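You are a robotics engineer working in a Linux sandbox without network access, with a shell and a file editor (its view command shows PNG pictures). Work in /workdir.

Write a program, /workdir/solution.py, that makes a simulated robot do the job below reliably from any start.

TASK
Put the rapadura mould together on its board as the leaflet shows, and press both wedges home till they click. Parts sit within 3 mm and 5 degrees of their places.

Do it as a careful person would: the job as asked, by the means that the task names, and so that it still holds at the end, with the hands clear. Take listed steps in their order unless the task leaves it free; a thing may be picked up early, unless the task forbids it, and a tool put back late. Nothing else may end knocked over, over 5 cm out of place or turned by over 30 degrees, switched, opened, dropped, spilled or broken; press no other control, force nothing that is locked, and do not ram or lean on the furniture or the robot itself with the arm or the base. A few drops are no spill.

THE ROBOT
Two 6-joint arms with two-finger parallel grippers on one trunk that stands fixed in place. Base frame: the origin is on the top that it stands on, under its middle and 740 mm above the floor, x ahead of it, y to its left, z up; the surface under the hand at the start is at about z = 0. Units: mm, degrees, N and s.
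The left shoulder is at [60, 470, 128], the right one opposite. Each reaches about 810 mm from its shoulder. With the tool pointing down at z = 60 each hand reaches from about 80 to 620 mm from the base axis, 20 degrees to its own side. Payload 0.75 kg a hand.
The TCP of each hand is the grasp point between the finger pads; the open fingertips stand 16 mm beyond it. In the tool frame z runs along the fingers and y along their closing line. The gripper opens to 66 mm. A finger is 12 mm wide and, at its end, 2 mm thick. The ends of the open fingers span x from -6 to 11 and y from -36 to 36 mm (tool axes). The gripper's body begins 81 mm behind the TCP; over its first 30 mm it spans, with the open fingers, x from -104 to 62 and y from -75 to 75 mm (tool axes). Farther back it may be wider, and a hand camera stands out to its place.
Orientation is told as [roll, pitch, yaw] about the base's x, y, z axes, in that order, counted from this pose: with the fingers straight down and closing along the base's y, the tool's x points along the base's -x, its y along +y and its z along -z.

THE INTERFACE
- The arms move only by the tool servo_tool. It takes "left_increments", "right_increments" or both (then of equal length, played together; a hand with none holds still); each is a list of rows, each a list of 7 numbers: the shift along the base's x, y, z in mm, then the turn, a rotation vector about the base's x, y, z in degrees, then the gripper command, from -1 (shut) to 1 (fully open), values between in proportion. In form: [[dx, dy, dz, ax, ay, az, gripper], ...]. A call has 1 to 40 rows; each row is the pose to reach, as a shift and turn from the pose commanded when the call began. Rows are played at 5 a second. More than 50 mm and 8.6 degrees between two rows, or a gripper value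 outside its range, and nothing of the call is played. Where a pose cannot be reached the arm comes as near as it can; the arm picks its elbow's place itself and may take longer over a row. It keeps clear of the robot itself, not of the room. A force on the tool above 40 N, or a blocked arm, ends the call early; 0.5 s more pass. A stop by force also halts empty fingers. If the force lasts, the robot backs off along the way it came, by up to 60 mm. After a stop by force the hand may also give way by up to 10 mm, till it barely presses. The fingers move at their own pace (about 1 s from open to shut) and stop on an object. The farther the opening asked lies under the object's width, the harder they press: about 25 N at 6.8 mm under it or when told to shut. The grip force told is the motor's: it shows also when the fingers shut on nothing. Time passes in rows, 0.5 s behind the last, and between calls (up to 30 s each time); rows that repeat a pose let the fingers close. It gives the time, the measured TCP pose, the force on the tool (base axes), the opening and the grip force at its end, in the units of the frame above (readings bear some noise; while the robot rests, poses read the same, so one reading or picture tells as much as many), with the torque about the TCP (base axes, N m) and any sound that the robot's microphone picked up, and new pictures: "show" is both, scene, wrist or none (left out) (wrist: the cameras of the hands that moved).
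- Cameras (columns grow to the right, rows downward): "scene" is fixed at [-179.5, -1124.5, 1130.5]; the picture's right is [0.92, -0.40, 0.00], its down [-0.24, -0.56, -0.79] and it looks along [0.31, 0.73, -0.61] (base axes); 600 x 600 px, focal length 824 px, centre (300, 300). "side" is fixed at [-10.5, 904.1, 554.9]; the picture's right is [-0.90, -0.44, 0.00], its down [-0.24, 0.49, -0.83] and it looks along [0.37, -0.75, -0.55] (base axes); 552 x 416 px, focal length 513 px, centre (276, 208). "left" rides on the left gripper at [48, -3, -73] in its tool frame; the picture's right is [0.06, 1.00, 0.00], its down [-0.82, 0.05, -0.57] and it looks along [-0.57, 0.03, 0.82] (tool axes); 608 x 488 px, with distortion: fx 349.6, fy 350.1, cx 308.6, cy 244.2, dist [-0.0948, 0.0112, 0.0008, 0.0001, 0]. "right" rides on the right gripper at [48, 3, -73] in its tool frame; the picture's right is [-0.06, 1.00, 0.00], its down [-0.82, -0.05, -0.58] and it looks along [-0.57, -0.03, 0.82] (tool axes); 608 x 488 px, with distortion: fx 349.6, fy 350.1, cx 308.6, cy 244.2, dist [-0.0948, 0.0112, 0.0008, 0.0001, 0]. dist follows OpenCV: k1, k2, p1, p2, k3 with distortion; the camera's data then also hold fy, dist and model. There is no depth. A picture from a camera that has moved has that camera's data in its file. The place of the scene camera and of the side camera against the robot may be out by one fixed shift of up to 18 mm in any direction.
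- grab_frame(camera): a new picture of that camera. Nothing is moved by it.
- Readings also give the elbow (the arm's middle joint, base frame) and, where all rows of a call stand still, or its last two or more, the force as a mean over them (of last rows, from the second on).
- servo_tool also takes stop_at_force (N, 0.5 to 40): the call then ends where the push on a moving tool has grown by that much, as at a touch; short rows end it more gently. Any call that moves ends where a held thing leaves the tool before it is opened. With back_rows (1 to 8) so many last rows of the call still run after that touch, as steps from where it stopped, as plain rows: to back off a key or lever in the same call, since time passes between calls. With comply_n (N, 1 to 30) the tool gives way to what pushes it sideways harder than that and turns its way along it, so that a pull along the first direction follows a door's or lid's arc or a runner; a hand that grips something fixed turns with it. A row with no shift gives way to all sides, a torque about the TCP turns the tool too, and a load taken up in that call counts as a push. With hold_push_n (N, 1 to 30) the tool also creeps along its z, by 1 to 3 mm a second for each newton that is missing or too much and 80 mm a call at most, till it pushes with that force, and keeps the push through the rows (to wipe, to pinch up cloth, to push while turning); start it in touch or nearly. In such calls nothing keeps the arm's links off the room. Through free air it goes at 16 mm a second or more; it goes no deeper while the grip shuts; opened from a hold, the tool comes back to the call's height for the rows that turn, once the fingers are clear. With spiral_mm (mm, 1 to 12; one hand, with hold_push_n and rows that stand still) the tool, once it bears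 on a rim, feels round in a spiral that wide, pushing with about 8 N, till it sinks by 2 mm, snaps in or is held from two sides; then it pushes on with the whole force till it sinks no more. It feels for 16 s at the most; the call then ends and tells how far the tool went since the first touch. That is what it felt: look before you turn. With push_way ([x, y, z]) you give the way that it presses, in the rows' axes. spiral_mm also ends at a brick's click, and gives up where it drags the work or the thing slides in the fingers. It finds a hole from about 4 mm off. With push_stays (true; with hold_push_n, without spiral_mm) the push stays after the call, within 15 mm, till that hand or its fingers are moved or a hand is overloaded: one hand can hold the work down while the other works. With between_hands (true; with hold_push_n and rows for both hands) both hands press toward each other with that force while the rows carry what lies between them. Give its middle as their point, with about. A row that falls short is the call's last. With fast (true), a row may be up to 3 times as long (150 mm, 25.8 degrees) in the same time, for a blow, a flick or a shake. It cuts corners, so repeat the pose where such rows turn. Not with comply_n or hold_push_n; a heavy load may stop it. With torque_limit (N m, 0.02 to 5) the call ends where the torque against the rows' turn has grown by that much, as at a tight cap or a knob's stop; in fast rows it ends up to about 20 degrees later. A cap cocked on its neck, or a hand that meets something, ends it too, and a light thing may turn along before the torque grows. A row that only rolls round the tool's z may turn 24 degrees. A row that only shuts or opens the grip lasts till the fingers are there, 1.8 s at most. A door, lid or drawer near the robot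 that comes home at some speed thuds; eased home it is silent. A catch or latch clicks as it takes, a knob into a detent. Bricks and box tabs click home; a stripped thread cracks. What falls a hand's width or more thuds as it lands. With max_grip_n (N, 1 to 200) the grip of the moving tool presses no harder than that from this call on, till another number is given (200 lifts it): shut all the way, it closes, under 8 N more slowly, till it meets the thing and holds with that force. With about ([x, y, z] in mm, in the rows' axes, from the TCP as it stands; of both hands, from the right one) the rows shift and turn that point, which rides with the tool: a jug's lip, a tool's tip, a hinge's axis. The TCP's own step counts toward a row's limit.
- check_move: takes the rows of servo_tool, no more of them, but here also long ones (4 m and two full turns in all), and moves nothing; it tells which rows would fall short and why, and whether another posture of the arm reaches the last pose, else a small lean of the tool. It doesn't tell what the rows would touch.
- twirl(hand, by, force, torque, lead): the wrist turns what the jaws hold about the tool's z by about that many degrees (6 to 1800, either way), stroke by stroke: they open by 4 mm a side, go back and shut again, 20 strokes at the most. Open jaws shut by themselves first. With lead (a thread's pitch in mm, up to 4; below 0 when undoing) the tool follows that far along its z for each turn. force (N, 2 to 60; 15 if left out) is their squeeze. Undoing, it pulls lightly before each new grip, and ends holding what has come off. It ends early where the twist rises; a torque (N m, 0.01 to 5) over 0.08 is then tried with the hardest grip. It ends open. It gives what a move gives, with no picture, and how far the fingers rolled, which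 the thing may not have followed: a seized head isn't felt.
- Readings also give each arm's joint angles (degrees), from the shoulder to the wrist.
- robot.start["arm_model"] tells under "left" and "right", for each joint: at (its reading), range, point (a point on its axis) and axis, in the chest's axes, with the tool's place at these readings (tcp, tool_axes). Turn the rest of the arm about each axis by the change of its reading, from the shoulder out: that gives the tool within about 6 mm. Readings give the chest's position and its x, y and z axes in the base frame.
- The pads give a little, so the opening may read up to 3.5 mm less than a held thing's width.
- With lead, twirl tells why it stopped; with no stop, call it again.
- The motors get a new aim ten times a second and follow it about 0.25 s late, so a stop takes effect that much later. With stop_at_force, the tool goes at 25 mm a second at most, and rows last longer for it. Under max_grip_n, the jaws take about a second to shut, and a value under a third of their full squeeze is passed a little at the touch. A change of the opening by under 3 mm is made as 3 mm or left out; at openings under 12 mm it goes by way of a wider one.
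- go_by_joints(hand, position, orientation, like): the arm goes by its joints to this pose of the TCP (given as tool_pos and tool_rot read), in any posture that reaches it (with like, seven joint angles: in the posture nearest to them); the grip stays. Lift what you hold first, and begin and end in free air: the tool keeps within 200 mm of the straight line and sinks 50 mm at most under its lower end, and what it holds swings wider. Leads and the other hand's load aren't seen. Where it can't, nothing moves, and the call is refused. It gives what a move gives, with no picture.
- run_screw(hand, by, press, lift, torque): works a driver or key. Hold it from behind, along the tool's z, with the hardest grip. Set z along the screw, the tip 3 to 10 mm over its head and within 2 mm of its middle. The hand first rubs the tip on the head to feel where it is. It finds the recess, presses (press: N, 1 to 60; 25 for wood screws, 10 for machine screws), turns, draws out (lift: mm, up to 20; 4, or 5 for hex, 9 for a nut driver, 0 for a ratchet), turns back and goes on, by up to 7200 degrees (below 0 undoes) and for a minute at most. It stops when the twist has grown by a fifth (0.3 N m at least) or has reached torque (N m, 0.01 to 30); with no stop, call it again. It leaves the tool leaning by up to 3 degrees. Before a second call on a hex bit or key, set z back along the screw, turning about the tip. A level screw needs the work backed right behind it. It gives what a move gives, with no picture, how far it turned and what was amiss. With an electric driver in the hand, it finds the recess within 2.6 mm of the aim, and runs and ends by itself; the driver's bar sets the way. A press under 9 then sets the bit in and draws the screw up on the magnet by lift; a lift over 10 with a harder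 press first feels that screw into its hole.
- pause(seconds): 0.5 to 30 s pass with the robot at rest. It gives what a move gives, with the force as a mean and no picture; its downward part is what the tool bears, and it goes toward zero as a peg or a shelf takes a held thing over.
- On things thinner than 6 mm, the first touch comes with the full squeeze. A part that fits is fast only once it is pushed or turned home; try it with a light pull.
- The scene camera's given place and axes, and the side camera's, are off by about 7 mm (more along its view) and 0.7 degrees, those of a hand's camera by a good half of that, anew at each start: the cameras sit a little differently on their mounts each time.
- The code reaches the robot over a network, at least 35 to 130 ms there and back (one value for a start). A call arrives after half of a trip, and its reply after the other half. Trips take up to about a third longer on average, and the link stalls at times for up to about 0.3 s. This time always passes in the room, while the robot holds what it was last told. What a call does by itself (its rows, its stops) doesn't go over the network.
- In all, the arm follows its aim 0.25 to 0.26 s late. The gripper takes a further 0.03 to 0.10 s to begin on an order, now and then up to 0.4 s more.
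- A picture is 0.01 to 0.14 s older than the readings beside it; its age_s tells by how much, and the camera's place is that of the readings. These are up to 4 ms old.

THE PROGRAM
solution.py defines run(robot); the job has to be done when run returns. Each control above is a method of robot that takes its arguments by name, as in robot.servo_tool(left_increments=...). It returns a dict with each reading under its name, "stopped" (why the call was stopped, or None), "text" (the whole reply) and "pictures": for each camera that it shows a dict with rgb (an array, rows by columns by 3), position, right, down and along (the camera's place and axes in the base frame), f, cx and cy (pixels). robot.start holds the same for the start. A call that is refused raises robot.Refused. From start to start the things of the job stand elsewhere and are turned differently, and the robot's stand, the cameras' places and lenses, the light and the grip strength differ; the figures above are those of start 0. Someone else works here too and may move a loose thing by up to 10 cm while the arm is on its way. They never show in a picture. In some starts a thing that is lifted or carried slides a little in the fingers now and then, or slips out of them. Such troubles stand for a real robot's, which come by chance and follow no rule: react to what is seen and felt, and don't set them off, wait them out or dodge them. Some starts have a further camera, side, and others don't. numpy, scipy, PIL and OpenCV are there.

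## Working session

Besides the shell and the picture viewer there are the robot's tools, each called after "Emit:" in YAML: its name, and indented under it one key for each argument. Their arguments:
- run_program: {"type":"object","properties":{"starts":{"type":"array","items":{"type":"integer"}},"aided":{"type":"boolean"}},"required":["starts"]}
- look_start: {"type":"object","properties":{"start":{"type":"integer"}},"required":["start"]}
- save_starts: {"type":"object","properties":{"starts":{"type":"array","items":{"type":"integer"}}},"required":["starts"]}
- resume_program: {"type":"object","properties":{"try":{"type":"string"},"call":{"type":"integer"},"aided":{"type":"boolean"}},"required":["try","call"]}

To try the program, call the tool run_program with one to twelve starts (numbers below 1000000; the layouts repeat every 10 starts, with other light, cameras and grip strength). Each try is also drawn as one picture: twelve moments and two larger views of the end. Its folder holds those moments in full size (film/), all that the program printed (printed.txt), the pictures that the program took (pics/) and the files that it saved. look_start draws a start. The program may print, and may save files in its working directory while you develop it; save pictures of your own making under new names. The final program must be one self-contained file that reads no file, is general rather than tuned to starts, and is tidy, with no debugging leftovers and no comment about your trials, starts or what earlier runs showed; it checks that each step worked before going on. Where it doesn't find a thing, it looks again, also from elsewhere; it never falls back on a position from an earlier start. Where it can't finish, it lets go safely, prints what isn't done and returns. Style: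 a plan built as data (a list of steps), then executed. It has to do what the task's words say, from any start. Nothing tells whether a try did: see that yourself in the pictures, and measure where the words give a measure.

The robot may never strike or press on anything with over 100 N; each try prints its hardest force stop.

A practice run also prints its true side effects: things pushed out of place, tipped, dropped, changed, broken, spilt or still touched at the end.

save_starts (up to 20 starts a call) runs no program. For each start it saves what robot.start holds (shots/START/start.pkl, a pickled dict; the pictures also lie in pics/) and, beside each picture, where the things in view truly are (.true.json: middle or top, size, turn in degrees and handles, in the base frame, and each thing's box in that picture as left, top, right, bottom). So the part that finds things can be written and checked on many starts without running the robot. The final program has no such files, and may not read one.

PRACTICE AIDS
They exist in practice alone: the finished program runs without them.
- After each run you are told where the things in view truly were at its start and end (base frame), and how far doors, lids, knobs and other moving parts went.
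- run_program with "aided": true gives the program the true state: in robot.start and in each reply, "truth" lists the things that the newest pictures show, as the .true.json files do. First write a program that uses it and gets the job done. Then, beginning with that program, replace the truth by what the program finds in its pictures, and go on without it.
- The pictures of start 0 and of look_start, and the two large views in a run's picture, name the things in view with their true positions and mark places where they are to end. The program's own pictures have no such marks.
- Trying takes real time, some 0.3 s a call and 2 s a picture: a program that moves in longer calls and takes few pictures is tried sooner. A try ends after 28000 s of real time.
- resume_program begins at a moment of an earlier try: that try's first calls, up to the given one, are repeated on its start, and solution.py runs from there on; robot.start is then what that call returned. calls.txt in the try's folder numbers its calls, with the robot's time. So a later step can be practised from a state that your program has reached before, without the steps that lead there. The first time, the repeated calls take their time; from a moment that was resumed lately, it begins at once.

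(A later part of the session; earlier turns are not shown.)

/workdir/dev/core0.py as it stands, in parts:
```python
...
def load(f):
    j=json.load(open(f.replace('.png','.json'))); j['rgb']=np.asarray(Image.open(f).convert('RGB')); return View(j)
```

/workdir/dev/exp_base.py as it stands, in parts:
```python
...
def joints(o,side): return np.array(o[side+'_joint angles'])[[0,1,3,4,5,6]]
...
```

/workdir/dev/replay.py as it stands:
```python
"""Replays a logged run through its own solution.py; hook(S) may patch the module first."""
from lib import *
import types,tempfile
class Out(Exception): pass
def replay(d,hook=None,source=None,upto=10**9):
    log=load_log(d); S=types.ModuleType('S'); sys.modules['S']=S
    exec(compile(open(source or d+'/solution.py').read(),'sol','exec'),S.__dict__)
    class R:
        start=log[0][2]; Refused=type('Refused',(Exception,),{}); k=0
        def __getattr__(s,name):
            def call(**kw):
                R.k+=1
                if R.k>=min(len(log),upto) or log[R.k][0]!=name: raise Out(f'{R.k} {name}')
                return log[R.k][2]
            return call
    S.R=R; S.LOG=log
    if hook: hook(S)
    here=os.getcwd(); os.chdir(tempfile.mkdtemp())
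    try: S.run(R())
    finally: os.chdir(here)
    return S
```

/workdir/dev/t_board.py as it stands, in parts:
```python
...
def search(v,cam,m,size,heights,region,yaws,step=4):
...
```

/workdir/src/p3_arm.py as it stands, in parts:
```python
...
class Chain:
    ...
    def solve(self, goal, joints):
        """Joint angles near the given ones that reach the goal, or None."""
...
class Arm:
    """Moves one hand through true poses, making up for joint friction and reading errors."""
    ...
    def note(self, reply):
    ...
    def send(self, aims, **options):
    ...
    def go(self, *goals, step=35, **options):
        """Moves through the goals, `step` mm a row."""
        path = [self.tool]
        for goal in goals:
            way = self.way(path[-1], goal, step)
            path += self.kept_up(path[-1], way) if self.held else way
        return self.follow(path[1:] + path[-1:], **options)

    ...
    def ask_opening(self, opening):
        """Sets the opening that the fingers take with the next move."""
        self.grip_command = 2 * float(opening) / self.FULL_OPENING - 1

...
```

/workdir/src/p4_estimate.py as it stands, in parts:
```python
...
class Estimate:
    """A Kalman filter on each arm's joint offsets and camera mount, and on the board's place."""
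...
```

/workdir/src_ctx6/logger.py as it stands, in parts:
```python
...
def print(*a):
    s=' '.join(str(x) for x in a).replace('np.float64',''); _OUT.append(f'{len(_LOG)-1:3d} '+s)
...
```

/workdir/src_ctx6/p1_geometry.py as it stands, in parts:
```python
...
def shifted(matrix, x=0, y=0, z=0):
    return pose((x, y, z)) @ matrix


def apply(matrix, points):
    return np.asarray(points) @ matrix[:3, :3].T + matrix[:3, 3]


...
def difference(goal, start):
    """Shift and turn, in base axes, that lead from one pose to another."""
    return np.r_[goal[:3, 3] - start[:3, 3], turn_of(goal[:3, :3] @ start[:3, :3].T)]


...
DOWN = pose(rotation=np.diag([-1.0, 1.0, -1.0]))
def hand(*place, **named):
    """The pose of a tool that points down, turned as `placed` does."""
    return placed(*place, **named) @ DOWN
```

```bash
cd /workdir/dev; cat t_j.py t_path.py; python3 - <<'E'
import pickle,numpy as np
np.set_printoptions(suppress=True,linewidth=200,precision=1)
for d,a,b,side in (('025_start4',477,490,None),('025_start13',612,626,None),('025_start9',594,606,None)):
    L=pickle.load(open('../runs/'+d+'/log.pkl','rb')); print(d)
    for i in range(a,b):
        n,k,o=L[i]
        if n!='servo_tool': print(i,n); continue
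        side='left' if 'left_increments' in k else 'right'
        r=np.array(k[side+'_increments'])
        print(i,side,len(r),r[-1],o[side+'_tool_pos'],o[side+'_tool_rot'],o[side+'_joint angles'], o['text'].split('\n')[0][:200] if 'short' in o['text'] else '')
E
```

```text
from replay import *
run,a,b=sys.argv[1],int(sys.argv[2]),int(sys.argv[3])
def hook(S):
    fol=S.Arm.follow
    def new(self,path,touching=False,**o):
        k=S.R.k+1; j0=self.joints.copy(); want=self.posture(path[-1]); r=fol(self,path,touching,**o)
        if a<=k<=b:
            cmd=self.chain.solve(self.aim,self.joints)
            print(k,'T' if touching else ' ','want',want-j0,'moved',self.joints-j0,'lag',cmd-self.joints)
            if k==a: print(self.friction.state.T, self.joints, self.reach_of(self.tool))
        return r
    S.Arm.follow=new
    S.print=lambda *a:None
    sp=np.set_printoptions; np.set_printoptions=lambda **k:None
try: replay('/workdir/runs/'+run,hook,upto=b+1)
except Exception as e: pass
from replay import *
run,a,b=sys.argv[1],int(sys.argv[2]),int(sys.argv[3])
def hook(S):
    send=S.Arm.send
    def new(self,aims,**o):
        if a<=S.R.k+1<=b and len(aims)>4:
            print(S.R.k+1,self.side,self.held and self.held.name)
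            j=self.joints
            for T in aims:
                jj=self.chain.solve(T,j); j=j if jj is None else jj
                g=S.apply(T,S.gripper(round(self.opening)).corners); lo=g[g[:,2].argmin()]
                s=''
                if self.held: c=S.apply(T@self.hold,self.held.corners); s=c[c[:,2].argmin()].round()
                print('    ',T[:3,3].round(),'z',T[:3,2].round(1),'j',j.round(),'low',lo.round(),s)
        return send(self,aims,**o)
    S.Arm.send=new
    S.print=lambda *a:None
try: replay('/workdir/runs/'+run,hook,upto=b+1,source='/workdir/solution.py' if len(sys.argv)>4 else None)
except Exception as e: pass
025_start4
477 left 5 [ 0.3 -0.9 44.1 -0.8 -0.5  0.  -0.2] [252.4, 149.3, 96.2] [-0.2, 1.0, -91.8] [59.2, 8.3, 0.0, 105.3, -0.4, 67.3, -32.4] 
478 left 2 [0. 0. 0. 0. 0. 0. 1.] [252.5, 148.9, 97.0] [-0.1, 0.9, -91.8] [59.2, 8.3, 0.0, 105.2, -0.4, 67.3, -32.4] 
479 left 22 [-33.2   5.5  41.3 -13.4 -14.1  89.2   1. ] [220.5, 154.1, 150.1] [2.9, -18.3, -2.4] [73.2, -1.6, 0.0, 109.0, -19.3, 70.3, 77.5] 
480 grab_frame
481 left 27 [  49.6 -270.   -71.5  -28.1   24.8   92.6   -0.2] [268.8, -103.9, 145.7] [0.2, 13.3, 92.6] [68.6, 55.9, 0.0, 16.1, 4.5, 95.4, 162.0] t: 941.4
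482 left 6 [-2.2 -1.5  4.1 -0.5 -0.7  0.4 -0.2] [267.2, -103.2, 156.9] [0.2, 14.1, 92.7] [68.6, 56.4, 0.0, 12.8, 4.7, 97.4, 162.4] t: 942.2
483 left 6 [-0.9 -0.7  2.4 -0.3 -0.6 -0.1 -0.2] [266.3, -100.4, 157.8] [0.4, 13.4, 92.8] [68.6, 56.5, 0.0, 12.4, 4.7, 98.4, 162.5] t: 943.0
484 left 6 [-0.8 -0.5  1.8 -0.2 -0.4 -0.2 -0.2] [265.7, -99.3, 158.2] [0.5, 13.1, 92.6] [68.6, 56.4, 0.0, 12.4, 4.7, 98.8, 162.3] t: 943.9
485 left 6 [-0.6 -0.4  1.5 -0.2 -0.3 -0.1 -0.2] [264.4, -96.5, 161.8] [0.6, 12.7, 92.5] [68.6, 56.0, 0.0, 12.5, 4.7, 99.6, 162.3] t: 944.7
486 grab_frame
487 left 6 [ -2.2   3.  -13.2   0.3  -0.3  -0.6  -0.2] [263.0, -92.8, 168.3] [0.6, 12.4, 92.2] [68.6, 55.3, 0.0, 12.4, 4.7, 100.7, 162.1] t: 945.8
488 left 8 [-0.6 -0.4  1.2 -0.1 -0.3 -0.2 -0.2] [262.4, -91.6, 173.0] [0.6, 12.5, 92.2] [68.6, 54.9, 0.0, 12.4, 4.7, 101.0, 162.1] t: 946.5
489 left 8 [-0.6 -0.4  1.1 -0.1 -0.3 -0.2 -0.2] [261.6, -89.8, 177.7] [0.5, 12.5, 92.2] [68.6, 54.4, 0.0, 12.3, 4.7, 101.5, 162.1] t: 947.3
025_start13
612 left 8 [-1.8 72.8  5.6  0.5 -0.1 -0.   0.3] [319.4, 101.2, 205.3] [-30.5, 81.1, 59.2] [33.4, 3.8, 0.0, 125.8, 106.6, 59.7, 43.5] 
613 left 2 [0. 0. 0. 0. 0. 0. 1.] [318.7, 102.1, 205.4] [-30.7, 81.0, 59.0] [33.3, 3.7, 0.0, 125.9, 106.3, 59.7, 43.6] 
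614 left 19 [-56.8 316.2  21.1  66.9 -63.9 -69.5   1. ] [261.8, 418.7, 236.9] [-0.2, -0.4, -3.1] [14.1, -28.8, 0.0, 115.6, 0.1, 92.9, 11.0] 
615 grab_frame
616 right 40 [  71.1   44.2  -63.3   -2.8 -136.6  114.    -1. ] [390.3, 3.4, 186.8] [14.4, -16.5, 81.2] [48.0, 53.6, 0.0, 14.1, 21.8, 105.5, -28.2] t: 990.1
617 grab_frame
618 right 4 [ 3.  13.4 12.7  4.2 -4.6  1.4 -1. ] [386.7, 3.5, 184.3] [16.7, -16.2, 80.3] [47.7, 55.3, 0.0, 11.5, 23.9, 107.4, -26.7] t: 991.3
619 right 5 [-2.6  1.8  3.3  0.2 -0.8  0.7 -1. ] [382.8, -1.0, 195.1] [19.1, -16.1, 78.0] [47.1, 52.4, 0.0, 15.5, 25.6, 106.8, -25.0] t: 992.0
620 right 5 [-1.9  1.4  2.1  0.1 -0.6  0.5 -1. ] [383.0, -2.4, 198.2] [18.7, -16.2, 78.7] [47.1, 54.1, 0.0, 11.5, 25.7, 108.9, -24.7] 
621 right 5 [-1.7  1.2  1.7  0.1 -0.5  0.5 -1. ] [373.0, -12.4, 209.7] [25.0, -14.2, 74.8] [45.7, 51.8, 0.0, 14.9, 30.7, 110.9, -20.4] t: 994.6
622 grab_frame
623 right 9 [-2.3  0.2 -3.5 -0.9 -0.   0.5 -1. ] [369.6, -16.3, 222.5] [24.4, -14.4, 74.7] [45.8, 49.9, 0.0, 15.9, 30.3, 111.3, -20.1] 
624 right 9 [-1.4  1.   1.3  0.  -0.4  0.4 -1. ] [369.5, -13.8, 212.5] [24.5, -13.4, 75.1] [46.1, 53.6, 0.0, 10.5, 30.5, 113.7, -18.9] 
625 left 1 [ 2.3 -2.1 -0.6 -0.1  0.5  0.1  1. ] [260.6, 419.1, 236.0] [-0.1, -0.4, -3.2] [14.2, -29.1, 0.0, 115.9, 0.0, 92.8, 10.9] 
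025_start9
594 grab_frame
595 right 30 [-190.3 -420.4   29.2   29.4   37.2 -166.5    1. ] [275.1, -405.2, 247.5] [-5.3, -1.0, 2.9] [21.6, -25.0, 0.0, 110.9, -5.4, 94.8, 18.2] 
596 left 13 [ 154.1 -362.    -2.    -8.   -22.5   69.1    1. ] [413.2, 65.2, 235.9] [-15.5, -14.6, 73.7] [56.6, 41.6, 0.0, 26.9, -22.0, 107.3, 120.9] 
597 grab_frame
598 left 17 [   4.5  133.9   12.    23.9   -2.6 -111.     1. ] [413.9, 66.3, 251.3] [-15.4, -13.3, 73.5] [56.0, 46.1, 0.0, 15.0, -21.8, 113.5, 117.9] t: 1014.5
599 grab_frame
600 left 40 [  27.6 -111.8  -49.    20.5    1.5    7.8   -0. ] [414.2, 65.7, 244.6] [-14.8, -13.6, 74.3] [56.0, 47.2, 0.0, 14.1, -21.8, 114.1, 118.7] t: 1021.1
601 left 25 [  38.5   -8.3 -124.    24.1   17.1  -87.6   -0. ] [435.9, 70.2, 210.0] [9.1, -11.8, -8.6] [52.0, 49.4, 0.0, 15.9, -15.8, 111.7, 38.1] t: 1025.8
602 left 33 [  7.8   9.  -10.2   1.7  -0.2  -0.9  -0. ] [434.2, 71.9, 216.7] [7.3, -12.9, -1.0] [52.0, 49.3, 0.0, 14.7, -15.8, 112.8, 45.2] t: 1026.8
603 left 35 [ 4.1  5.3 -6.6  0.9  0.  -0.3 -0. ] [428.8, 71.7, 221.1] [4.9, -14.0, 10.5] [52.5, 49.3, 0.0, 13.8, -16.1, 114.1, 56.6] t: 1027.9
604 left 38 [ 3.3  4.6 -5.8  0.7  0.1 -0.2 -0. ] [424.8, 72.3, 225.6] [3.0, -14.7, 18.7] [52.9, 47.5, 0.0, 16.5, -16.2, 113.4, 65.1] t: 1029.0
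605 left 40 [ 2.8  4.1 -5.1  0.6  0.1 -0.1 -0. ] [421.7, 73.2, 237.1] [0.5, -15.3, 24.6] [53.2, 47.3, 0.0, 14.4, -16.6, 114.6, 70.4] t: 1030.0
```

```bash
cd /workdir; python3 - <<'E'
import pickle
L=pickle.load(open('runs/025_start4/log.pkl','rb'))
print(L[482][2]['text'])
print(L[0][2]['arm_model']['right'])
E
sed -n 1,400p runs/025_start4/out.txt | awk '$1>440' | head -50
```

```text
t: 942.2
left_tool_pos: [267.2, -103.2, 156.9]
left_tool_rot: [0.2, 14.1, 92.7]
left_wrist_force: [-1.2, 1.9, 1.1]
left_wrist_torque: [-0.19, -0.1, 0.02]
left_opening: 28.4
left_gripper_force: 0.1
left_joint angles: [68.6, 56.4, 0.0, 12.8, 4.7, 97.4, 162.4]
left_elbow: [163.0, 206.8, 244.0]
left hand out of reach, approached as far as the arm can: row 1 (row 1: the arm is stretched; short by 29.0 mm and 1.0 degrees)
right_tool_pos: [256.6, -394.0, 242.6]
right_tool_rot: [1.5, 0.9, -2.6]
right_wrist_force: [1.5, 0.1, 0.7]
right_wrist_torque: [0.0, 0.0, 0.0]
right_opening: 65.6
right_gripper_force: 0.0
right_joint angles: [19.5, -27.8, 0.0, 113.8, 1.7, 94.4, 22.2]
right_elbow: [-22.1, -498.9, 421.0]
left joints allow a turn about the tool's z of: [330.0, -10.0]
chest position: [-0.1, 0.1, 128.1]
chest axes: [[1.0, 0.0, 0.0], [0.0, 1.0, 0.0], [0.0, 0.0, 1.0]]
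stops so far: 2, the hardest at 41 N
{'at': [63.87, 47.62, 0.0, 13.69, 0.05, 119.45, 63.77], 'range': [[-175.0, 175.0], [-104.0, 70.0], [0.0, 0.0], [2.0, 178.0], [-175.0, 175.0], [-105.0, 126.0], [-175.0, 175.0]], 'point': [[60.0, -470.0, -48.0], [60.0, -470.0, 0.0], [60.0, -470.0, 0.0], [175.3, -235.0, 158.3], [252.5, -77.5, 254.3], [291.2, 1.3, 302.3], [290.5, 0.1, 197.5]], 'axis': [[0.0, 0.0, 1.0], [-0.8978, 0.4404, 0.0], [0.0, 0.0, 0.0], [-0.8978, 0.4404, 0.0], [0.3863, 0.7876, 0.48], [-0.898, 0.44, 0.0008], [-0.0065, -0.0116, -0.9999]], 'slides': [False, False, False, False, False, False, False], 'tcp': [289.9, -1.0, 102.5], 'tool_axes': [[-1.0, -0.0013, 0.0058], [-0.0014, 0.9999, -0.0116], [-0.0057, -0.0116, -0.9999]]}
443      confirm 0.73 207 [-0.7 -0.6 -1.8  0.4 -0.3  0.2]
443    take 45 [-3.6 -2.8  6.5 -1.2  0.2 -0.7]
448      confirm 0.7 235 [ 0.4  0.7 -0.6  0.2 -0.1  0. ]
448    take 32 [-0.1 -0.7  0.7 -0.3  0.2 -0.1]
453    gripped 11.6 [-0.9  0.2  0.2]
466    line up 2.25 [-0.9 -1.1 12.4 -0.5  0.2 -0.3]
469    line up 0.54 [-0.4 -0.2 12.7 -0.1  0.1 -0. ]
470    hover 0 2.1 [-0.5  0.   9.   0.2 -0.3  0.1] [ 1.3 -4.4  0.2]
471    hover 0 1.51 [-0.  -0.1  9.2  0.1 -0.4 -0. ] [-1.6  1.9  0.6]
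472    hover 0 0.55 [ 1.2  1.   9.2  0.3 -0.7  0. ] [ 2.7 -4.1  0.1]
474    peck  0 [-0.4 -0.4  0.8 -0.4  0.3  0.1] [0.4 0.5 6.8] 1.6
480      in seat 0.71 347 [-0.6 -0.3  0.6  0.5  0.2  0.1]
480 lay cross slat 1 into its notches
480   chose [ 273.5 -155.9   18. ] [38.2  0.  32.6  0.  15.   0. ] 5.6
486    take 45 [  4.1 -18.9 -86.9  -1.7  -1.3   1.2]
491    take 32 [   8.8  -28.8 -124.3   -1.6   -1.4    1.9]
496    take 32 [  11.5  -38.  -145.    -1.5   -1.3    2.1]
501    take 32 [  14.2  -46.1 -164.7   -1.    -1.3    2.2]
507    gripped 0.0 [  -0.8   18.6 -219.3]
507 lay cross slat 1 into its notches: TROUBLE the fingers did not shut on the cross slat
507 recover
507 lay cross slat 1 into its notches: TROUBLE row 1 steps farther than a row can; nothing moved
507 recover
507 lay cross slat 1 into its notches: TROUBLE row 1 steps farther than a row can; nothing moved
507 recover
507 lay cross slat 1 into its notches: TROUBLE row 1 steps farther than a row can; nothing moved
507 recover
507 lay cross slat 1 into its notches: TROUBLE row 1 steps farther than a row can; nothing moved
507 recover
507 lay cross slat 1 into its notches: TROUBLE row 1 steps farther than a row can; nothing moved
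507 letting go: row 1 steps farther than a row can; nothing moved
507 letting go: row 1 steps farther than a row can; nothing moved
508 Not done: lay cross slat 1 into its notches; lay cross slat 2 into its notches; lay cross slat 3 into its notches; lay cross slat 4 into its notches; press wedge 1 home; press wedge 2 home; clear the hands
```

```bash
cd /workdir/dev; python3 - <<'E'
import pickle,re
for d,idx in (('025_start4',(481,482,483,487)),('025_start13',(616,618,619,621)),('025_start9',(598,600,601,602))):
    L=pickle.load(open('../runs/'+d+'/log.pkl','rb')); print(d)
    for i in idx:
        o=L[i][2]; print(i,[l for l in o['text'].split('\n') if 'reach' in l], o['stopped'], 'dt',round(o['t']-L[i-1][2].get('t',0),1))
print(L[598][2].keys())
E
python3 t_path.py 025_start4 481 482;  python3 t_path.py 025_start13 616 616
```

```text
025_start4
481 ['left hand out of reach, approached as far as the arm can: row 23 (row 23: the arm is stretched; short by 4.0 mm and 1.0 degrees)'] None dt 941.4
482 ['left hand out of reach, approached as far as the arm can: row 1 (row 1: the arm is stretched; short by 29.0 mm and 1.0 degrees)'] None dt 0.8
483 ['left hand out of reach, approached as far as the arm can: row 1 (row 1: the arm is stretched; short by 33.0 mm and 1.0 degrees)'] None dt 0.8
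487 ['left hand out of reach, approached as far as the arm can: row 1 (row 1: the arm is stretched; short by 31.0 mm and 1.0 degrees)'] None dt 945.8
025_start13
616 ['right hand out of reach, approached as far as the arm can: row 34 (row 34: the arm is stretched; short by 3.0 mm and 2.0 degrees)'] None dt 990.1
618 ['right hand out of reach, approached as far as the arm can: row 1 (row 1: the arm is stretched; short by 30.0 mm and 5.0 degrees)'] None dt 991.3
619 ['right hand out of reach, approached as far as the arm can: row 1 (row 1: the arm is stretched; short by 9.0 mm and 3.0 degrees)'] None dt 0.7
621 ['right hand out of reach, approached as far as the arm can: row 2 (row 2: the arm is stretched; short by 22.0 mm and 7.0 degrees)'] None dt 1.0
025_start9
598 ['left hand out of reach, approached as far as the arm can: row 1 (row 1: the arm is stretched; short by 6.0 mm and 0.0 degrees)'] None dt 1014.5
600 ['left hand out of reach, approached as far as the arm can: row 1 (row 1: the arm is stretched; short by 9.0 mm and 7.0 degrees)'] None dt 1021.1
601 ['left hand out of reach, approached as far as the arm can: row 20 (row 20: the arm is stretched; short by 3.0 mm and 4.0 degrees)'] None dt 4.7
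602 ['left hand out of reach, approached as far as the arm can: row 2 (row 2: the arm is stretched; short by 11.0 mm and 8.0 degrees)'] None dt 1.0
dict_keys(['stopped', 'text', 't', 'left_tool_pos', 'left_tool_rot', 'left_wrist_force', 'left_wrist_torque', 'left_opening', 'left_gripper_force', 'left_joint angles', 'left_elbow', 'left hand out of reach, approached as far as the arm can', 'right_tool_pos', 'right_tool_rot', 'right_wrist_force', 'right_wrist_torque', 'right_opening', 'right_gripper_force', 'right_joint angles', 'right_elbow', "left joints allow a turn about the tool's z of", 'chest position', 'chest axes', 'truth', 'pictures'])
481 left None
     [220. 156. 151.] z [ 0.3  0.  -1. ] j [ 73.  -2. 110. -19.  70.  77.] low [213. 119. 130.] 
     [222. 145. 149.] z [ 0.3  0.  -1. ] j [ 72.   0. 107. -17.  71.  80.] low [218. 107. 128.] 
     [224. 134. 147.] z [ 0.3  0.  -1. ] j [ 72.   3. 104. -16.  71.  84.] low [222.  95. 127.] 
     [226. 123. 147.] z [ 0.2  0.  -1. ] j [ 72.   5. 101. -15.  72.  87.] low [213. 159. 127.] 
     [228. 112. 146.] z [ 0.2  0.  -1. ] j [ 71.   7.  98. -14.  73.  90.] low [212. 146. 126.] 
     [230. 101. 146.] z [ 0.2  0.  -1. ] j [ 71.   9.  95. -12.  74.  93.] low [211. 134. 126.] 
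     [232.  90. 146.] z [ 0.2  0.  -1. ] j [ 71.  11.  93. -11.  74.  96.] low [211. 121. 125.] 
     [234.  79. 146.] z [ 0.2  0.  -1. ] j [ 70.  13.  90. -10.  75. 100.] low [210. 108. 125.] 
     [236.  68. 146.] z [ 0.2 -0.  -1. ] j [ 70.  15.  87.  -9.  76. 103.] low [210.  95. 125.] 
     [238.  57. 146.] z [ 0.1 -0.  -1. ] j [ 70.  17.  84.  -8.  76. 106.] low [210.  82. 125.] 
     [240.  46. 146.] z [ 0.1 -0.  -1. ] j [ 70.  18.  81.  -6.  77. 110.] low [210.  68. 125.] 
     [242.  35. 146.] z [ 0.1 -0.  -1. ] j [ 69.  20.  78.  -5.  77. 113.] low [210.  55. 125.] 
     [245.  24. 146.] z [ 0.1 -0.1 -1. ] j [ 69.  22.  75.  -4.  78. 117.] low [211.  41. 125.] 
     [247.  13. 146.] z [ 0.1 -0.1 -1. ] j [ 69.  24.  72.  -3.  79. 120.] low [211.  27. 125.] 
     [249.   2. 147.] z [ 0.1 -0.1 -1. ] j [ 69.  26.  69.  -2.  79. 124.] low [224.  30. 125.] 
     [251.  -9. 147.] z [ 0.1 -0.1 -1. ] j [ 69.  28.  66.  -1.  80. 127.] low [224.  17. 125.] 
     [253. -20. 147.] z [ 0.1 -0.1 -1. ] j [ 69.  30.  63.  -0.  80. 131.] low [224.   4. 125.] 
     [255. -31. 147.] z [ 0.  -0.1 -1. ] j [ 69.  32.  59.   1.  81. 135.] low [224. -10. 125.] 
     [257. -42. 147.] z [ 0.  -0.2 -1. ] j [ 69.  34.  56.   1.  81. 139.] low [224. -23. 126.] 
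     [259. -53. 147.] z [ 0.  -0.2 -1. ] j [ 68.  36.  52.   2.  82. 143.] low [225. -37. 126.] 
     [261. -64. 147.] z [ 0.  -0.2 -1. ] j [ 68.  39.  48.   3.  83. 147.] low [226. -51. 126.] 
     [264. -86. 147.] z [ 0.  -0.2 -1. ] j [ 69.  44.  39.   4.  85. 155.] low [227. -79. 127.] 
     [ 266. -108.  148.] z [ 0.  -0.3 -1. ] j [ 69.  51.  25.   5.  89. 163.] low [ 304. -102.  129.] 
     [ 268. -113.  141.] z [ 0.  -0.3 -0.9] j [ 69.  48.  34.   5.  81. 162.] low [ 230. -113.  121.] 
     [ 269. -115.  109.] z [ 0.  -0.3 -1. ] j [ 69.  49.  36.   5.  78. 162.] low [ 231. -114.   89.] 
     [ 270. -118.   76.] z [ 0.  -0.3 -1. ] j [ 69.  52.  38.   5.  76. 162.] low [ 231. -116.   57.] 
     [ 270. -118.   76.] z [ 0.  -0.3 -1. ] j [ 69.  52.  38.   5.  76. 162.] low [ 231. -116.   57.] 
482 left None
     [ 268. -114.  116.] z [ 0.  -0.3 -1. ] j [ 69.  49.  35.   4.  80. 162.] low [ 249. -111.   97.] 
     [ 267. -110.  157.] z [ 0.  -0.3 -1. ] j [ 69.  48.  29.   4.  85. 162.] low [ 247. -107.  137.] 
     [ 267. -115.  134.] z [ 0.  -0.3 -0.9] j [ 69.  48.  35.   4.  80. 162.] low [ 248. -113.  114.] 
     [ 268. -117.  107.] z [ 0.  -0.3 -1. ] j [ 69.  49.  37.   4.  77. 163.] low [ 248. -115.   88.] 
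     [ 268. -119.   80.] z [ 0.  -0.3 -1. ] j [ 69.  51.  38.   4.  75. 163.] low [ 248. -117.   61.] 
     [ 268. -119.   80.] z [ 0.  -0.3 -1. ] j [ 69.  51.  38.   4.  75. 163.] low [ 248. -117.   61.] 

616 right wedge
     [331. -30. 198.] z [ 0.   1.  -0.1] j [ 42.  13. 116. 118.  54.  40.] low [ 301. -119.  100.] [316. -33. 187.]
     [336. -27. 192.] z [-0.   1.  -0.1] j [ 41.  16. 114. 115.  57.  37.] low [ 319. -118.   92.] [322. -32. 179.]
     [337. -27. 192.] z [-0.1  1.  -0.1] j [ 40.  17. 112. 111.  59.  34.] low [ 334. -117.   90.] [325. -31. 178.]
     [339. -26. 192.] z [-0.1  1.  -0.1] j [ 39.  19. 109. 108.  61.  32.] low [ 349. -115.   90.] [329. -31. 177.]
     [341. -25. 192.] z [-0.2  1.  -0.1] j [ 39.  20. 107. 104.  63.  29.] low [ 364. -113.   91.] [332. -30. 176.]
     [343. -24. 192.] z [-0.2  1.  -0.1] j [ 38.  21. 104. 101.  65.  27.] low [ 379. -110.   93.] [336. -30. 175.]
     [345. -23. 192.] z [-0.2  1.  -0.1] j [ 37.  23. 101.  98.  67.  24.] low [ 393. -106.   96.] [339. -29. 175.]
     [346. -22. 192.] z [-0.3  1.  -0.1] j [37. 24. 99. 95. 69. 22.] low [ 407. -102.  100.] [343. -29. 174.]
     [348. -21. 192.] z [-0.3  0.9 -0.1] j [37. 25. 96. 92. 70. 19.] low [420. -97. 105.] [346. -28. 174.]
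     [350. -20. 192.] z [-0.4  0.9 -0.2] j [36. 26. 93. 89. 72. 17.] low [433. -91. 111.] [350. -27. 174.]
     [352. -19. 192.] z [-0.4  0.9 -0.2] j [36. 27. 90. 86. 73. 15.] low [444. -85. 118.] [318.  26. 172.]
     [353. -18. 192.] z [-0.4  0.9 -0.2] j [36. 28. 87. 83. 75. 12.] low [455. -79. 125.] [319.  25. 170.]
     [355. -18. 192.] z [-0.4  0.9 -0.2] j [36. 29. 84. 80. 76. 10.] low [465. -72. 133.] [321.  24. 167.]
     [354. -15. 192.] z [-0.5  0.8 -0.3] j [37. 30. 81. 77. 78.  8.] low [ 397. -106.  137.] [320.  25. 164.]
     [356. -14. 191.] z [-0.5  0.8 -0.3] j [37. 31. 78. 74. 79.  6.] low [ 408. -102.  140.] [321.  24. 162.]
     [358. -13. 191.] z [-0.5  0.8 -0.4] j [37. 32. 74. 71. 80.  4.] low [418. -98. 144.] [324.  23. 159.]
     [359. -12. 191.] z [-0.5  0.8 -0.4] j [37. 33. 71. 69. 82.  2.] low [427. -94. 149.] [326.  23. 157.]
     [361. -11. 191.] z [-0.5  0.7 -0.4] j [37. 34. 68. 66. 83. -1.] low [436. -89. 154.] [329.  22. 154.]
     [363. -10. 191.] z [-0.5  0.7 -0.5] j [38. 35. 65. 63. 84. -3.] low [412. -41. 159.] [332.  21. 152.]
     [364.  -9. 191.] z [-0.5  0.7 -0.5] j [38. 36. 62. 60. 85. -5.] low [417. -37. 163.] [335.  21. 149.]
     [366.  -9. 191.] z [-0.5  0.7 -0.5] j [39. 37. 59. 57. 86. -7.] low [356. -13. 164.] [338.  20. 147.]
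     [368.  -8. 190.] z [-0.5  0.6 -0.6] j [39. 38. 56. 55. 87. -9.] low [359. -12. 163.] [342.  20. 145.]
     [370.  -7. 190.] z [-0.5  0.6 -0.6] j [ 40.  39.  54.  52.  88. -11.] low [363. -12. 163.] [346.  19. 143.]
     [371.  -6. 190.] z [-0.5  0.6 -0.7] j [ 40.  39.  51.  49.  89. -13.] low [367. -11. 162.] [349.  19. 141.]
     [373.  -5. 190.] z [-0.5  0.6 -0.7] j [ 41.  40.  48.  46.  90. -15.] low [371. -11. 162.] [349.  11. 139.]
     [375.  -4. 190.] z [-0.4  0.5 -0.7] j [ 42.  41.  45.  43.  91. -17.] low [375. -10. 162.] [354.  10. 137.]
     [377.  -3. 190.] z [-0.4  0.5 -0.8] j [ 43.  42.  43.  40.  92. -19.] low [379.  -9. 162.] [359.  10. 135.]
     [378.  -2. 189.] z [-0.4  0.5 -0.8] j [ 43.  42.  41.  38.  93. -21.] low [383.  -9. 162.] [364.   9. 134.]
     [380.  -1. 189.] z [-0.4  0.4 -0.8] j [ 44.  43.  38.  35.  94. -23.] low [387.  -8. 162.] [369.   9. 133.]
     [382.  -0. 189.] z [-0.3  0.4 -0.8] j [ 45.  43.  36.  32.  95. -25.] low [391.  -7. 162.] [374.   9. 132.]
     [384.   1. 189.] z [-0.3  0.4 -0.9] j [ 46.  44.  34.  29.  95. -27.] low [394.  -6. 163.] [379.   8. 131.]
     [386.   2. 188.] z [-0.2  0.4 -0.9] j [ 47.  45.  32.  26.  96. -29.] low [398.  -5. 163.] [384.   8. 130.]
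     [387.   3. 188.] z [-0.2  0.3 -0.9] j [ 48.  45.  31.  22.  96. -31.] low [402.  -4. 164.] [389.   8. 130.]
     [389.   4. 188.] z [-0.2  0.3 -0.9] j [ 49.  46.  29.  19.  97. -33.] low [405.  -3. 165.] [394.   8. 130.]
     [391.   5. 188.] z [-0.1  0.3 -0.9] j [ 50.  46.  28.  16.  97. -34.] low [409.  -2. 166.] [399.   8. 130.]
     [393.   5. 188.] z [-0.1  0.3 -1. ] j [ 51.  46.  26.  13.  97. -36.] low [412.  -1. 167.] [404.   8. 130.]
     [395.   6. 187.] z [-0.   0.2 -1. ] j [ 52.  47.  25.  10.  97. -38.] low [415.   0. 168.] [409.  17. 131.]
     [396.   9. 193.] z [ 0.   0.3 -1. ] j [ 52.  44.  30.  10.  93. -38.] low [376.   2. 173.] [382.  11. 137.]
     [400.  14. 147.] z [-0.   0.2 -1. ] j [ 52.  47.  33.  10.  90. -39.] low [421.   8. 127.] [414.  24.  90.]
     [400.  14. 147.] z [-0.   0.2 -1. ] j [ 52.  47.  33.  10.  90. -39.] low [421.   8. 127.] [414.  24.  90.]
```

```bash
cd /workdir/dev; grep -l go_by_joints ../runs/*/calls.txt | head; cat > t_aim.py <<'E'
from replay import *
run=sys.argv[1]; side=sys.argv[2]; every=int(sys.argv[3])
def hook(S):
    fol=S.Arm.follow; last=[0]
    def new(self,path,touching=False,**o):
        k=S.R.k+1; j0=self.joints.copy(); r=fol(self,path,touching,**o)
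        if self.side==side and (r or (np.abs(self.joints-j0).max()>15 and k-last[0]>=every)):
            last[0]=k*(not r)
            cmd=self.chain.solve(self.aim,self.joints)
            print(k,(r or '')[:20],'aim-read',S.difference(self.aim,self.reading).round(1),'sag',self.friction.state[:,0].round(2),'j',self.joints.round())
        return r
    S.Arm.follow=new
    S.print=lambda *a:None
    np.set_printoptions(suppress=True,linewidth=200); np.set_printoptions=lambda **k:None
try: replay('/workdir/runs/'+run,hook,upto=int(sys.argv[4]))
except Exception as e: pass
E
time python3 t_aim.py 025_start4 left 20 483
```

```text
21  aim-read [ 1.4  0.1  2.  -0.1 -0.5 -0.1] sag [ 0.07 -0.43 -0.18 -0.06 -0.19  0.02] j [  3.  -3.  82.   1. 121.   2.]
45  aim-read [ 2.1 -3.1  4.8 -0.5 -0.9 -0.1] sag [ 0.05 -0.1  -0.27 -0.27 -0.4   0.08] j [ 54.   8.  96. -16.  66.  57.]
65  aim-read [-3.8  0.4  9.9  0.2 -1.9  0.5] sag [ 0.12 -0.43 -0.21  0.05 -0.06  0.23] j [  3.  -3.  82.   1. 121.   2.]
97  aim-read [-0.8  0.5 13.2 -1.4 -1.  -0.1] sag [-0.04  0.2  -0.51  0.1  -0.22 -0.13] j [ 54.   8.  96. -16.  66.  58.]
117  aim-read [ 0.8 -0.  -2.2  0.1 -0.  -0.2] sag [ 0.31 -0.25 -0.16 -0.03 -0.25  0.37] j [-14.  -5. 126.  -0.  59.  -5.]
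142 stopped in row 2 (le aim-read [0. 0. 0. 0. 0. 0.] sag [-0.59  2.53  0.31 -1.22 -0.6  -0.31] j [ 46.  10. 111.  17.  47. -56.]
149 stopped in row 2 (le aim-read [0. 0. 0. 0. 0. 0.] sag [-0.8   2.89  0.47 -1.27 -0.59 -0.47] j [ 46.  10. 111.  16.  47. -56.]
157  aim-read [-2.4  2.8 -0.9 -0.9 -0.5  0.5] sag [-0.88  1.87  0.38 -0.28 -0.98 -0.95] j [ 14. -21. 134.  -8.  53.  15.]
177  aim-read [-2.7  2.2  5.1 -2.3 -0.4 -0.4] sag [-0.29 -0.3   1.41  0.53 -1.77 -0.71] j [ 63.   2. 105. -19.  66.  65.]
197  aim-read [-1.2  2.6 -2.4  0.  -1.4 -0.2] sag [ 0.16 -1.53  2.84 -0.53 -2.23 -0.02] j [  23.   27.   54.    9.  117. -155.]
229  aim-read [-4.9  0.2 -5.7 -0.8  0.9 -0.4] sag [-0.51 -0.3   1.97  0.91 -0.89 -0.92] j [ 40.  19.  74.  45.  84. -13.]
250  aim-read [-1.8  0.9 -5.2  0.2  0.3  0.4] sag [-0.35  0.26  0.7   0.91 -0.22 -0.45] j [ 44.  22.  79.   1.  81. -49.]
271  aim-read [-1.3  0.1 -2.3 -1.3  0.4  0. ] sag [-0.44 -0.63  1.36  0.68 -1.13 -0.17] j [ 62.   1.  90. -17.  81.  61.]
291  aim-read [-6.2  3.   3.  -0.6 -1.3  0.6] sag [-0.48 -1.09  1.59 -0.02 -0.99 -0.31] j [  5.  -3.  83.  -0. 119.   3.]
313  aim-read [-0.7 -1.2 -2.1 -1.1  0.2 -0.3] sag [-0.51 -0.04  1.    0.99 -1.34 -0.79] j [ 54.   8.  96. -16.  66.  57.]
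334  aim-read [ 1.2 -1.2 -2.4  0.5 -0.5  0.1] sag [ 0.27  0.1   0.53 -0.64 -0.92  0.11] j [ 27.   1.  90.  16.  80. -67.]
354  aim-read [-5.2  2.8  5.6  0.4 -2.1 -0.1] sag [ 0.21 -1.19  1.81 -0.54 -1.64  0.1 ] j [  12.    9.   80.   16.  100. -123.]
375  aim-read [-0.3 -1.7 -1.8  0.1  0.2 -0.5] sag [-0.26  0.34  0.25  0.18 -0.34 -0.44] j [ 51.  13.  92.   1.  75. -41.]
396  aim-read [-3.9  2.5 -6.3 -0.6  0.2  0.1] sag [-0.54 -0.66  1.27  0.19 -0.9  -0.72] j [ 24. -46. 128.  -8.  80.  22.]
434  aim-read [-4.2  3.3 -3.5 -0.6  0.2  0.6] sag [-0.52 -0.24  0.95  0.54 -1.01 -0.7 ] j [ 16. -29. 116.  -1.  92.  13.]
460  aim-read [-1.2  0.6 -7.6  0.8  0.6  0.4] sag [-0.15  0.74 -0.01  0.21  1.44 -0.56] j [ 59.   6. 101.  -0.  75. -34.]
481  aim-read [  1.  -13.7 -69.4  -2.1  -0.4   1.1] sag [ 0.09 -0.89  1.41  0.21 -1.31  0.06] j [ 69.  56.  15.   4.  96. 162.]

real	1m53.776s
user	2m12.138s
sys	0m3.645s
```

```bash
cd /workdir; cp solution.py /tmp/sol_keep.py; cat src/p1_geometry.py src/p2_shapes.py src/p2_vision.py src/p3_arm.py src/p4_estimate.py > solution.py; cat >> solution.py <<'E'
def run(robot):
    np.set_printoptions(suppress=True,linewidth=200,precision=1)
    est=Estimate(); arm=Arm(robot,'left',est)
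    def show(tag): print(tag,'t',arm.reply['t'],'aim-read',difference(arm.aim,arm.reading),'sag',arm.friction.state[:,0].round(2).tolist(),arm.reply.get('stopped'))
    def probe():
        out=[]
        for d in ((1000,0,0),(0,1200,0),(0,0,1000)):
            o=robot.check_move(left_increments=[[*d,0,0,0,1]])
            import re
            m=re.search(r'short by ([\d.]+)',o['text'])
            w=apply(shifted(arm.aim,*d),arm.chain.wrist)
            out.append(round(float(m.group(1))-(norm(w-arm.chain.points[1])-arm.chain.span),1) if m else o['text'][:200])
        print('   probe',out)
    def sync(T):
        R=T[:3,:3]@DOWN[:3,:3].T
        rpy=Rotation.from_matrix(R).as_euler('xyz',degrees=True)
        try: o=robot.go_by_joints(hand='left',position=T[:3,3].tolist(),orientation=rpy.tolist(),like=arm.reply['left_joint angles'])
        except robot.Refused as e: print('refused',e); return
        arm.note(o); arm.aim=T
    show('start'); probe()
    sync(arm.aim); show('sync'); probe(); print(arm.reply['text'][:900])
    arm.send([arm.aim]*2); show('still')
    for g in (hand(260,420,240),hand(200,300,150,20,10),hand(260,420,240)):
        arm.go(g); show('go'); 
    probe()
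    sync(arm.aim); show('sync'); probe()
    arm.go(hand(140,330,150)); arm.ask_opening(0); arm.go(hand(140,330,40)); arm.go(hand(140,330,-60),step=15,touching=True); show('hit'); probe()
    arm.go(hand(140,330,150),touching=True); show('up'); probe()
    sync(arm.aim); show('sync'); probe()
    arm.send([arm.aim]*2); show('still')
    for g in (hand(260,420,240),hand(200,300,150,20,10),hand(260,420,240)):
        arm.go(g); show('go'); 
    probe()
E
```

```text
(no output)
```

Emit:
run_program:
  starts: [0,4]

```text
start 0: the program ran to its end; ended at 25 s after 39 calls; force stops 0; side effects: none; picture: runs/026_start0/film.png
truly, at the start (base frame, mm): long slat middle [391.0, 372.0, 21.0], turned -13.0 degrees; long slat middle [352.0, 455.0, 21.0], turned -6.0 degrees; long slat middle [444.0, 538.0, 21.0], turned 13.0 degrees; cross slat middle [191.0, -52.0, 18.0], turned -72.0 degrees; cross slat middle [281.0, -154.0, 18.0], turned -94.0 degrees; cross slat middle [357.0, -166.0, 18.0], turned -92.0 degrees; cross slat middle [409.0, -197.0, 18.0], turned -102.0 degrees; wedge middle [493.0, -91.0, 37.0], turned -86.0 degrees; wedge middle [497.0, -145.0, 37.0], turned -86.0 degrees; wedge holder middle [495.0, -112.0, 11.0], turned -86.0 degrees; leaflet middle [687.0, 148.0, 133.0], turned -86.0 degrees
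truly, at the end (base frame, mm): long slat middle [391.0, 372.0, 21.0], turned -13.0 degrees; long slat middle [352.0, 455.0, 21.0], turned -6.0 degrees; long slat middle [444.0, 538.0, 21.0], turned 13.0 degrees; cross slat middle [191.0, -52.0, 18.0], turned -72.0 degrees; cross slat middle [281.0, -154.0, 18.0], turned -94.0 degrees; cross slat middle [357.0, -166.0, 18.0], turned -92.0 degrees; cross slat middle [409.0, -197.0, 18.0], turned -102.0 degrees; wedge middle [493.0, -91.0, 37.0], turned -86.0 degrees; wedge middle [497.0, -145.0, 37.0], turned -86.0 degrees; wedge holder middle [495.0, -112.0, 11.0], turned -86.0 degrees; leaflet middle [687.0, 148.0, 133.0], turned -86.0 degrees
np.float64(76.1), np.float64(111.1), np.float64(95.4)]
sync t 1.1 aim-read [-0.1 -0.1  4.6 -0.4 -0.9 -0. ] sag [0.0, 0.0, -0.28, 0.0, -0.15, 0.0] None
   probe [np.float64(77.1), np.float64(110.1), np.float64(95.4)]
t: 1.1
left_tool_pos: [358.1, 318.0, 269.3]
left_tool_rot: [0.4, 0.5, -0.1]
left_wrist_force: [0.7, 1.0, -0.2]
left_wrist_torque: [0.01, 0.06, -0.02]
left_opening: 65.9
left_gripper_force: 0.1
left_joint angles: [27.1, -3.9, 0.0, 86.7, -0.1, 97.9, 26.9]
left_elbow: [94.8, 452.0, 431.1]
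right_tool_pos: [343.3, -88.3, 231.5]
right_tool_rot: [-0.6, 0.4, 0.0]
right_wrist_force: [4.0, 4.4, 3.2]
right_wrist_torque: [-0.09, 0.12, -0.01]
right_opening: 65.9
right_gripper_force: 0.1
right_joint angles: [53.4, 25.7, 0.0, 53.1, 0.0, 102.0, 53.4]
right_elbow: [168.9, -323.0, 373.0]
chest position: [-0.1, 0.1, 127.9]
chest axes: [[1.0, 0.0, 0.0], [0.0, 1.0, 0.0], [0.0, 0.0, 1.0]]
still t 2.4 aim-read [-0.1 -0.1  4.6 -0.4 -0.9 -0. ] sag [0.0, 0.0, -0.28, 0.0, -0.15, 0.0] None
go t 4.2 aim-read [-0.2  2.2  3.1 -0.4 -0.7 -0. ] sag [-0.52, 0.01, -0.46, 0.07, -0.15, -0.51] None
go t 6.0 aim-read [-0.5 -3.  -1.8 -0.   0.3  0.3] sag [0.08, -0.08, -0.43, 0.1, -0.14, 0.21] None
go t 7.8 aim-read [ 3.7  1.4  6.6 -0.4 -1.4 -0.1] sag [-0.33, 0.2, -0.63, 0.15, -0.34, -0.35] None
   probe [np.float64(50.2), np.float64(116.5), np.float64(106.0)]
sync t 8.8 aim-read [ 3.1  0.1  6.  -0.4 -1.2 -0.1] sag [-0.33, 0.2, -0.63, 0.15, -0.34, -0.35] None
   probe [np.float64(49.2), np.float64(116.5), np.float64(104.0)]
hit t 14.2 aim-read [ -2.1   4.5 -79.8   0.1   0.    0.1] sag [-0.12, 0.2, 0.24, -0.04, -0.91, -0.23] None
   probe [np.float64(13.3), np.float64(723.1), np.float64(200.5)]
up t 16.4 aim-read [ -2.8   1.4 -66.   -1.3  -0.7   0.3] sag [-0.12, 0.2, 0.24, -0.04, -0.91, -0.23] None
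   probe [np.float64(67.0), np.float64(400.5), np.float64(193.3)]
sync t 17.8 aim-read [ 0.2  0.  -0.  -0.8 -0.3  0.3] sag [-0.12, 0.2, 0.24, -0.04, -0.91, -0.23] None
   probe [np.float64(28.0), np.float64(406.5), np.float64(120.3)]
still t 19.2 aim-read [ 0.4 -0.3  1.  -0.8 -0.3  0.3] sag [-0.12, 0.2, 0.24, -0.04, -0.91, -0.23] None
go t 21.2 aim-read [ 2.   2.8  2.6 -0.1 -0.6 -0.1] sag [-0.49, -0.49, 0.1, -0.04, -0.53, -0.6] None
go t 23.1 aim-read [-1.9 -1.3  0.9 -0.2 -0.   0.4] sag [0.01, -0.76, -0.23, 0.04, 0.05, 0.11] None
go t 24.9 aim-read [-0.8 -0.6 11.1 -0.2 -1.7 -0.1] sag [0.46, -0.62, -0.75, -0.04, 0.37, 0.41] None
   probe [np.float64(49.8), np.float64(123.4), np.float64(103.2)]

start 4: the program ran to its end; ended at 23 s after 39 calls; force stops 0; side effects: none; picture: runs/026_start4/film.png
truly, at the start (base frame, mm): long slat middle [328.0, 357.0, 21.0], turned 5.0 degrees; long slat middle [376.0, 453.0, 21.0], turned 2.0 degrees; long slat middle [341.0, 544.0, 21.0], turned 11.0 degrees; cross slat middle [99.0, -71.0, 18.0], turned -92.0 degrees; cross slat middle [168.0, -96.0, 18.0], turned -71.0 degrees; cross slat middle [273.0, -154.0, 18.0], turned -85.0 degrees; cross slat middle [392.0, -194.0, 18.0], turned -72.0 degrees; wedge middle [471.0, -8.0, 37.0], turned -108.0 degrees; wedge middle [454.0, -59.0, 37.0], turned -108.0 degrees; wedge holder middle [465.0, -28.0, 11.0], turned -108.0 degrees; leaflet middle [638.0, 197.0, 133.0], turned -93.0 degrees
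truly, at the end (base frame, mm): long slat middle [328.0, 357.0, 21.0], turned 5.0 degrees; long slat middle [376.0, 453.0, 21.0], turned 2.0 degrees; long slat middle [341.0, 544.0, 21.0], turned 11.0 degrees; cross slat middle [99.0, -71.0, 18.0], turned -92.0 degrees; cross slat middle [168.0, -96.0, 18.0], turned -71.0 degrees; cross slat middle [273.0, -154.0, 18.0], turned -85.0 degrees; cross slat middle [392.0, -194.0, 18.0], turned -72.0 degrees; wedge middle [471.0, -8.0, 37.0], turned -108.0 degrees; wedge middle [454.0, -59.0, 37.0], turned -108.0 degrees; wedge holder middle [465.0, -28.0, 11.0], turned -108.0 degrees; leaflet middle [638.0, 197.0, 133.0], turned -93.0 degrees
e [np.float64(87.0), np.float64(110.3), np.float64(98.7)]
sync t 0.9 aim-read [-0.1  0.1  2.9 -0.2 -0.6 -0. ] sag [0.0, 0.0, -0.28, 0.0, -0.15, 0.0] None
   probe [np.float64(87.0), np.float64(109.3), np.float64(97.7)]
t: 0.9
left_tool_pos: [304.9, 337.5, 304.0]
left_tool_rot: [0.2, 0.3, 0.0]
left_wrist_force: [0.8, -2.0, 3.4]
left_wrist_torque: [0.16, 0.19, 0.0]
left_opening: 66.0
left_gripper_force: 0.1
left_joint angles: [28.4, -13.4, 0.0, 89.9, 0.0, 103.9, 28.4]
left_elbow: [50.1, 476.0, 434.0]
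right_tool_pos: [290.5, 0.6, 217.8]
right_tool_rot: [-1.8, 0.9, 0.1]
right_wrist_force: [3.7, 7.1, 1.8]
right_wrist_torque: [-0.21, 0.04, 0.03]
right_opening: 66.0
right_gripper_force: 0.1
right_joint angles: [63.9, 47.5, 0.0, 16.8, 0.1, 117.9, 63.8]
right_elbow: [174.9, -234.9, 287.1]
chest position: [-0.1, 0.1, 128.1]
chest axes: [[1.0, 0.0, 0.0], [0.0, 1.0, 0.0], [0.0, 0.0, 1.0]]
still t 2.0 aim-read [-0.1 -0.   3.  -0.2 -0.6 -0.1] sag [0.0, 0.0, -0.28, 0.0, -0.15, 0.0] None
go t 3.5 aim-read [-1.4  1.5  4.  -0.2 -1.1 -0. ] sag [-0.1, -0.24, -0.38, 0.0, 0.15, -0.1] None
go t 5.4 aim-read [-0.3 -1.2 -0.5  0.  -0.   0. ] sag [0.09, -0.44, -0.39, -0.13, 0.12, 0.08] None
go t 7.2 aim-read [-0.1  1.2  8.5 -0.5 -1.4  0.1] sag [-0.2, -0.33, -0.55, 0.17, 0.16, -0.12] None
   probe [np.float64(50.9), np.float64(120.3), np.float64(105.4)]
sync t 8.0 aim-read [ 0.2  0.8  8.1 -0.5 -1.5  0.1] sag [-0.2, -0.33, -0.55, 0.17, 0.16, -0.12] None
   probe [np.float64(50.9), np.float64(120.3), np.float64(106.4)]
hit t 13.1 aim-read [ -1.    2.4 -79.2   0.2   0.1  -0.5] sag [-0.22, 0.07, 0.14, -0.0, -0.53, -0.23] None
   probe [np.float64(14.1), np.float64(724.7), np.float64(202.3)]
up t 15.2 aim-read [ -0.4   0.1 -67.6  -1.3  -1.   -0.2] sag [-0.22, 0.07, 0.14, -0.0, -0.53, -0.23] None
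   probe [np.float64(68.0), np.float64(400.7), np.float64(196.6)]
sync t 16.3 aim-read [ 0.2  0.2 -0.7 -0.5 -0.3 -0.3] sag [-0.22, 0.07, 0.14, -0.0, -0.53, -0.23] None
   probe [np.float64(28.0), np.float64(404.7), np.float64(121.6)]
still t 17.4 aim-read [ 0.2 -0.4  0.6 -0.5 -0.3 -0.3] sag [-0.22, 0.07, 0.14, -0.0, -0.53, -0.23] None
go t 19.2 aim-read [ 2.5 -0.2  3.9 -0.2 -0.3  0. ] sag [-0.09, -0.29, -0.32, -0.0, -0.16, -0.1] None
go t 20.9 aim-read [-0.7 -1.5 -1.3 -0.  -0.   0.1] sag [0.14, -0.44, -0.33, -0.06, -0.08, 0.15] None
go t 22.7 aim-read [ 1.4  1.8  8.8 -0.4 -1.6 -0.1] sag [-0.26, -0.26, -0.56, 0.08, -0.07, -0.3] None
   probe [np.float64(50.8), np.float64(120.3), np.float64(105.3)]
```

```bash
cd /workdir; cut -c1-260 runs/026_start0/calls.txt | sed -n 18,30p; python3 - <<'E'
import pickle,glob,collections,re
C=collections.Counter(); S=collections.Counter()
for d in glob.glob('runs/0[12]*_start*'):
    try: L=pickle.load(open(d+'/log.pkl','rb'))
    except Exception: continue
    for n,k,o in L:
        for key in o: C[key]+=1
        if o.get('stopped'): S[re.sub(r'[\d.]+','#',o['stopped'])]+=1
        for key in o:
            if 'reach' in key: S[re.sub(r'[\d.]+','#',str(o[key]))]+=1
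print(C); 
for k,v in S.items(): print(v,k)
E
```

```text
18 9.1 s check_move
19 10.9 s servo_tool
20 12.3 s servo_tool
21 14.2 s servo_tool
22 14.2 s check_move
23 14.3 s check_move
24 14.4 s check_move
25 16.4 s servo_tool
26 16.5 s check_move
27 16.6 s check_move
28 16.7 s check_move
29 17.8 s go_by_joints
30 17.9 s check_move
Counter({'stopped': 38633, 'text': 38633, 'pictures': 38633, 'truth': 37964, 't': 29545, 'left_tool_pos': 29545, 'left_tool_rot': 29545, 'left_wrist_force': 29545, 'left_wrist_torque': 29545, 'left_opening': 29545, 'left_gripper_force': 29545, 'left_joint angles': 29545, 'left_elbow': 29545, 'right_tool_pos': 29545, 'right_tool_rot': 29545, 'right_wrist_force': 29545, 'right_wrist_torque': 29545, 'right_opening': 29545, 'right_gripper_force': 29545, 'right_joint angles': 29545, 'right_elbow': 29545, 'chest position': 29545, 'chest axes': 29545, "left joints allow a turn about the tool's z of": 18824, "right joints allow a turn about the tool's z of": 10629, 'taken': 8424, 'left_mean force': 6784, 'right_mean force': 6784, 'stops so far': 461, 'every row is in reach': 320, 'right hand would fall short': 191, 'left hand would fall short': 153, 'heard': 141, 'arm_model': 92, 'left hand out of reach, approached as far as the arm can': 41, 'stopped in row 4 (left hand)': 8, 'stopped in row 6 (left hand)': 5, 'stopped in row 2 (left hand)': 5, 'right hand out of reach, approached as far as the arm can': 4, 'stopped in row 3 (left hand)': 3, 'stopped in row 5 (left hand)': 3, 'stopped in row 5 (right hand)': 3, 'stopped in row 4 (right hand)': 2, 'stopped in row 7 (right hand)': 1, 'stopped in row 13 (right hand)': 1, 'stopped in row 7 (left hand)': 1, 'stopped in row 6 (right hand)': 1, 'stopped in row 1 (right hand)': 1, 'stopped in row 8 (left hand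)': 1})
18 stopped in row # (left hand): the held thing left the tool; the commanded pose is now the measured one
8 stopped in row # (right hand): the held thing left the tool; the commanded pose is now the measured one
45 row # (row #: the arm is stretched; short by # mm and # degrees)
3 stopped in row # (left hand): the force on the tool passed its limit at # N (the readings are from after the stop); the commanded pose is now the measured one
320 
1 stopped in row # (right hand): the force on the tool passed its limit at # N (the readings are from after the stop); the commanded pose is now the measured one
5 stopped in row # (left hand): the force on the tool changed by as much as was asked; the commanded pose now lies on the row's line, as far along as the tool got
```

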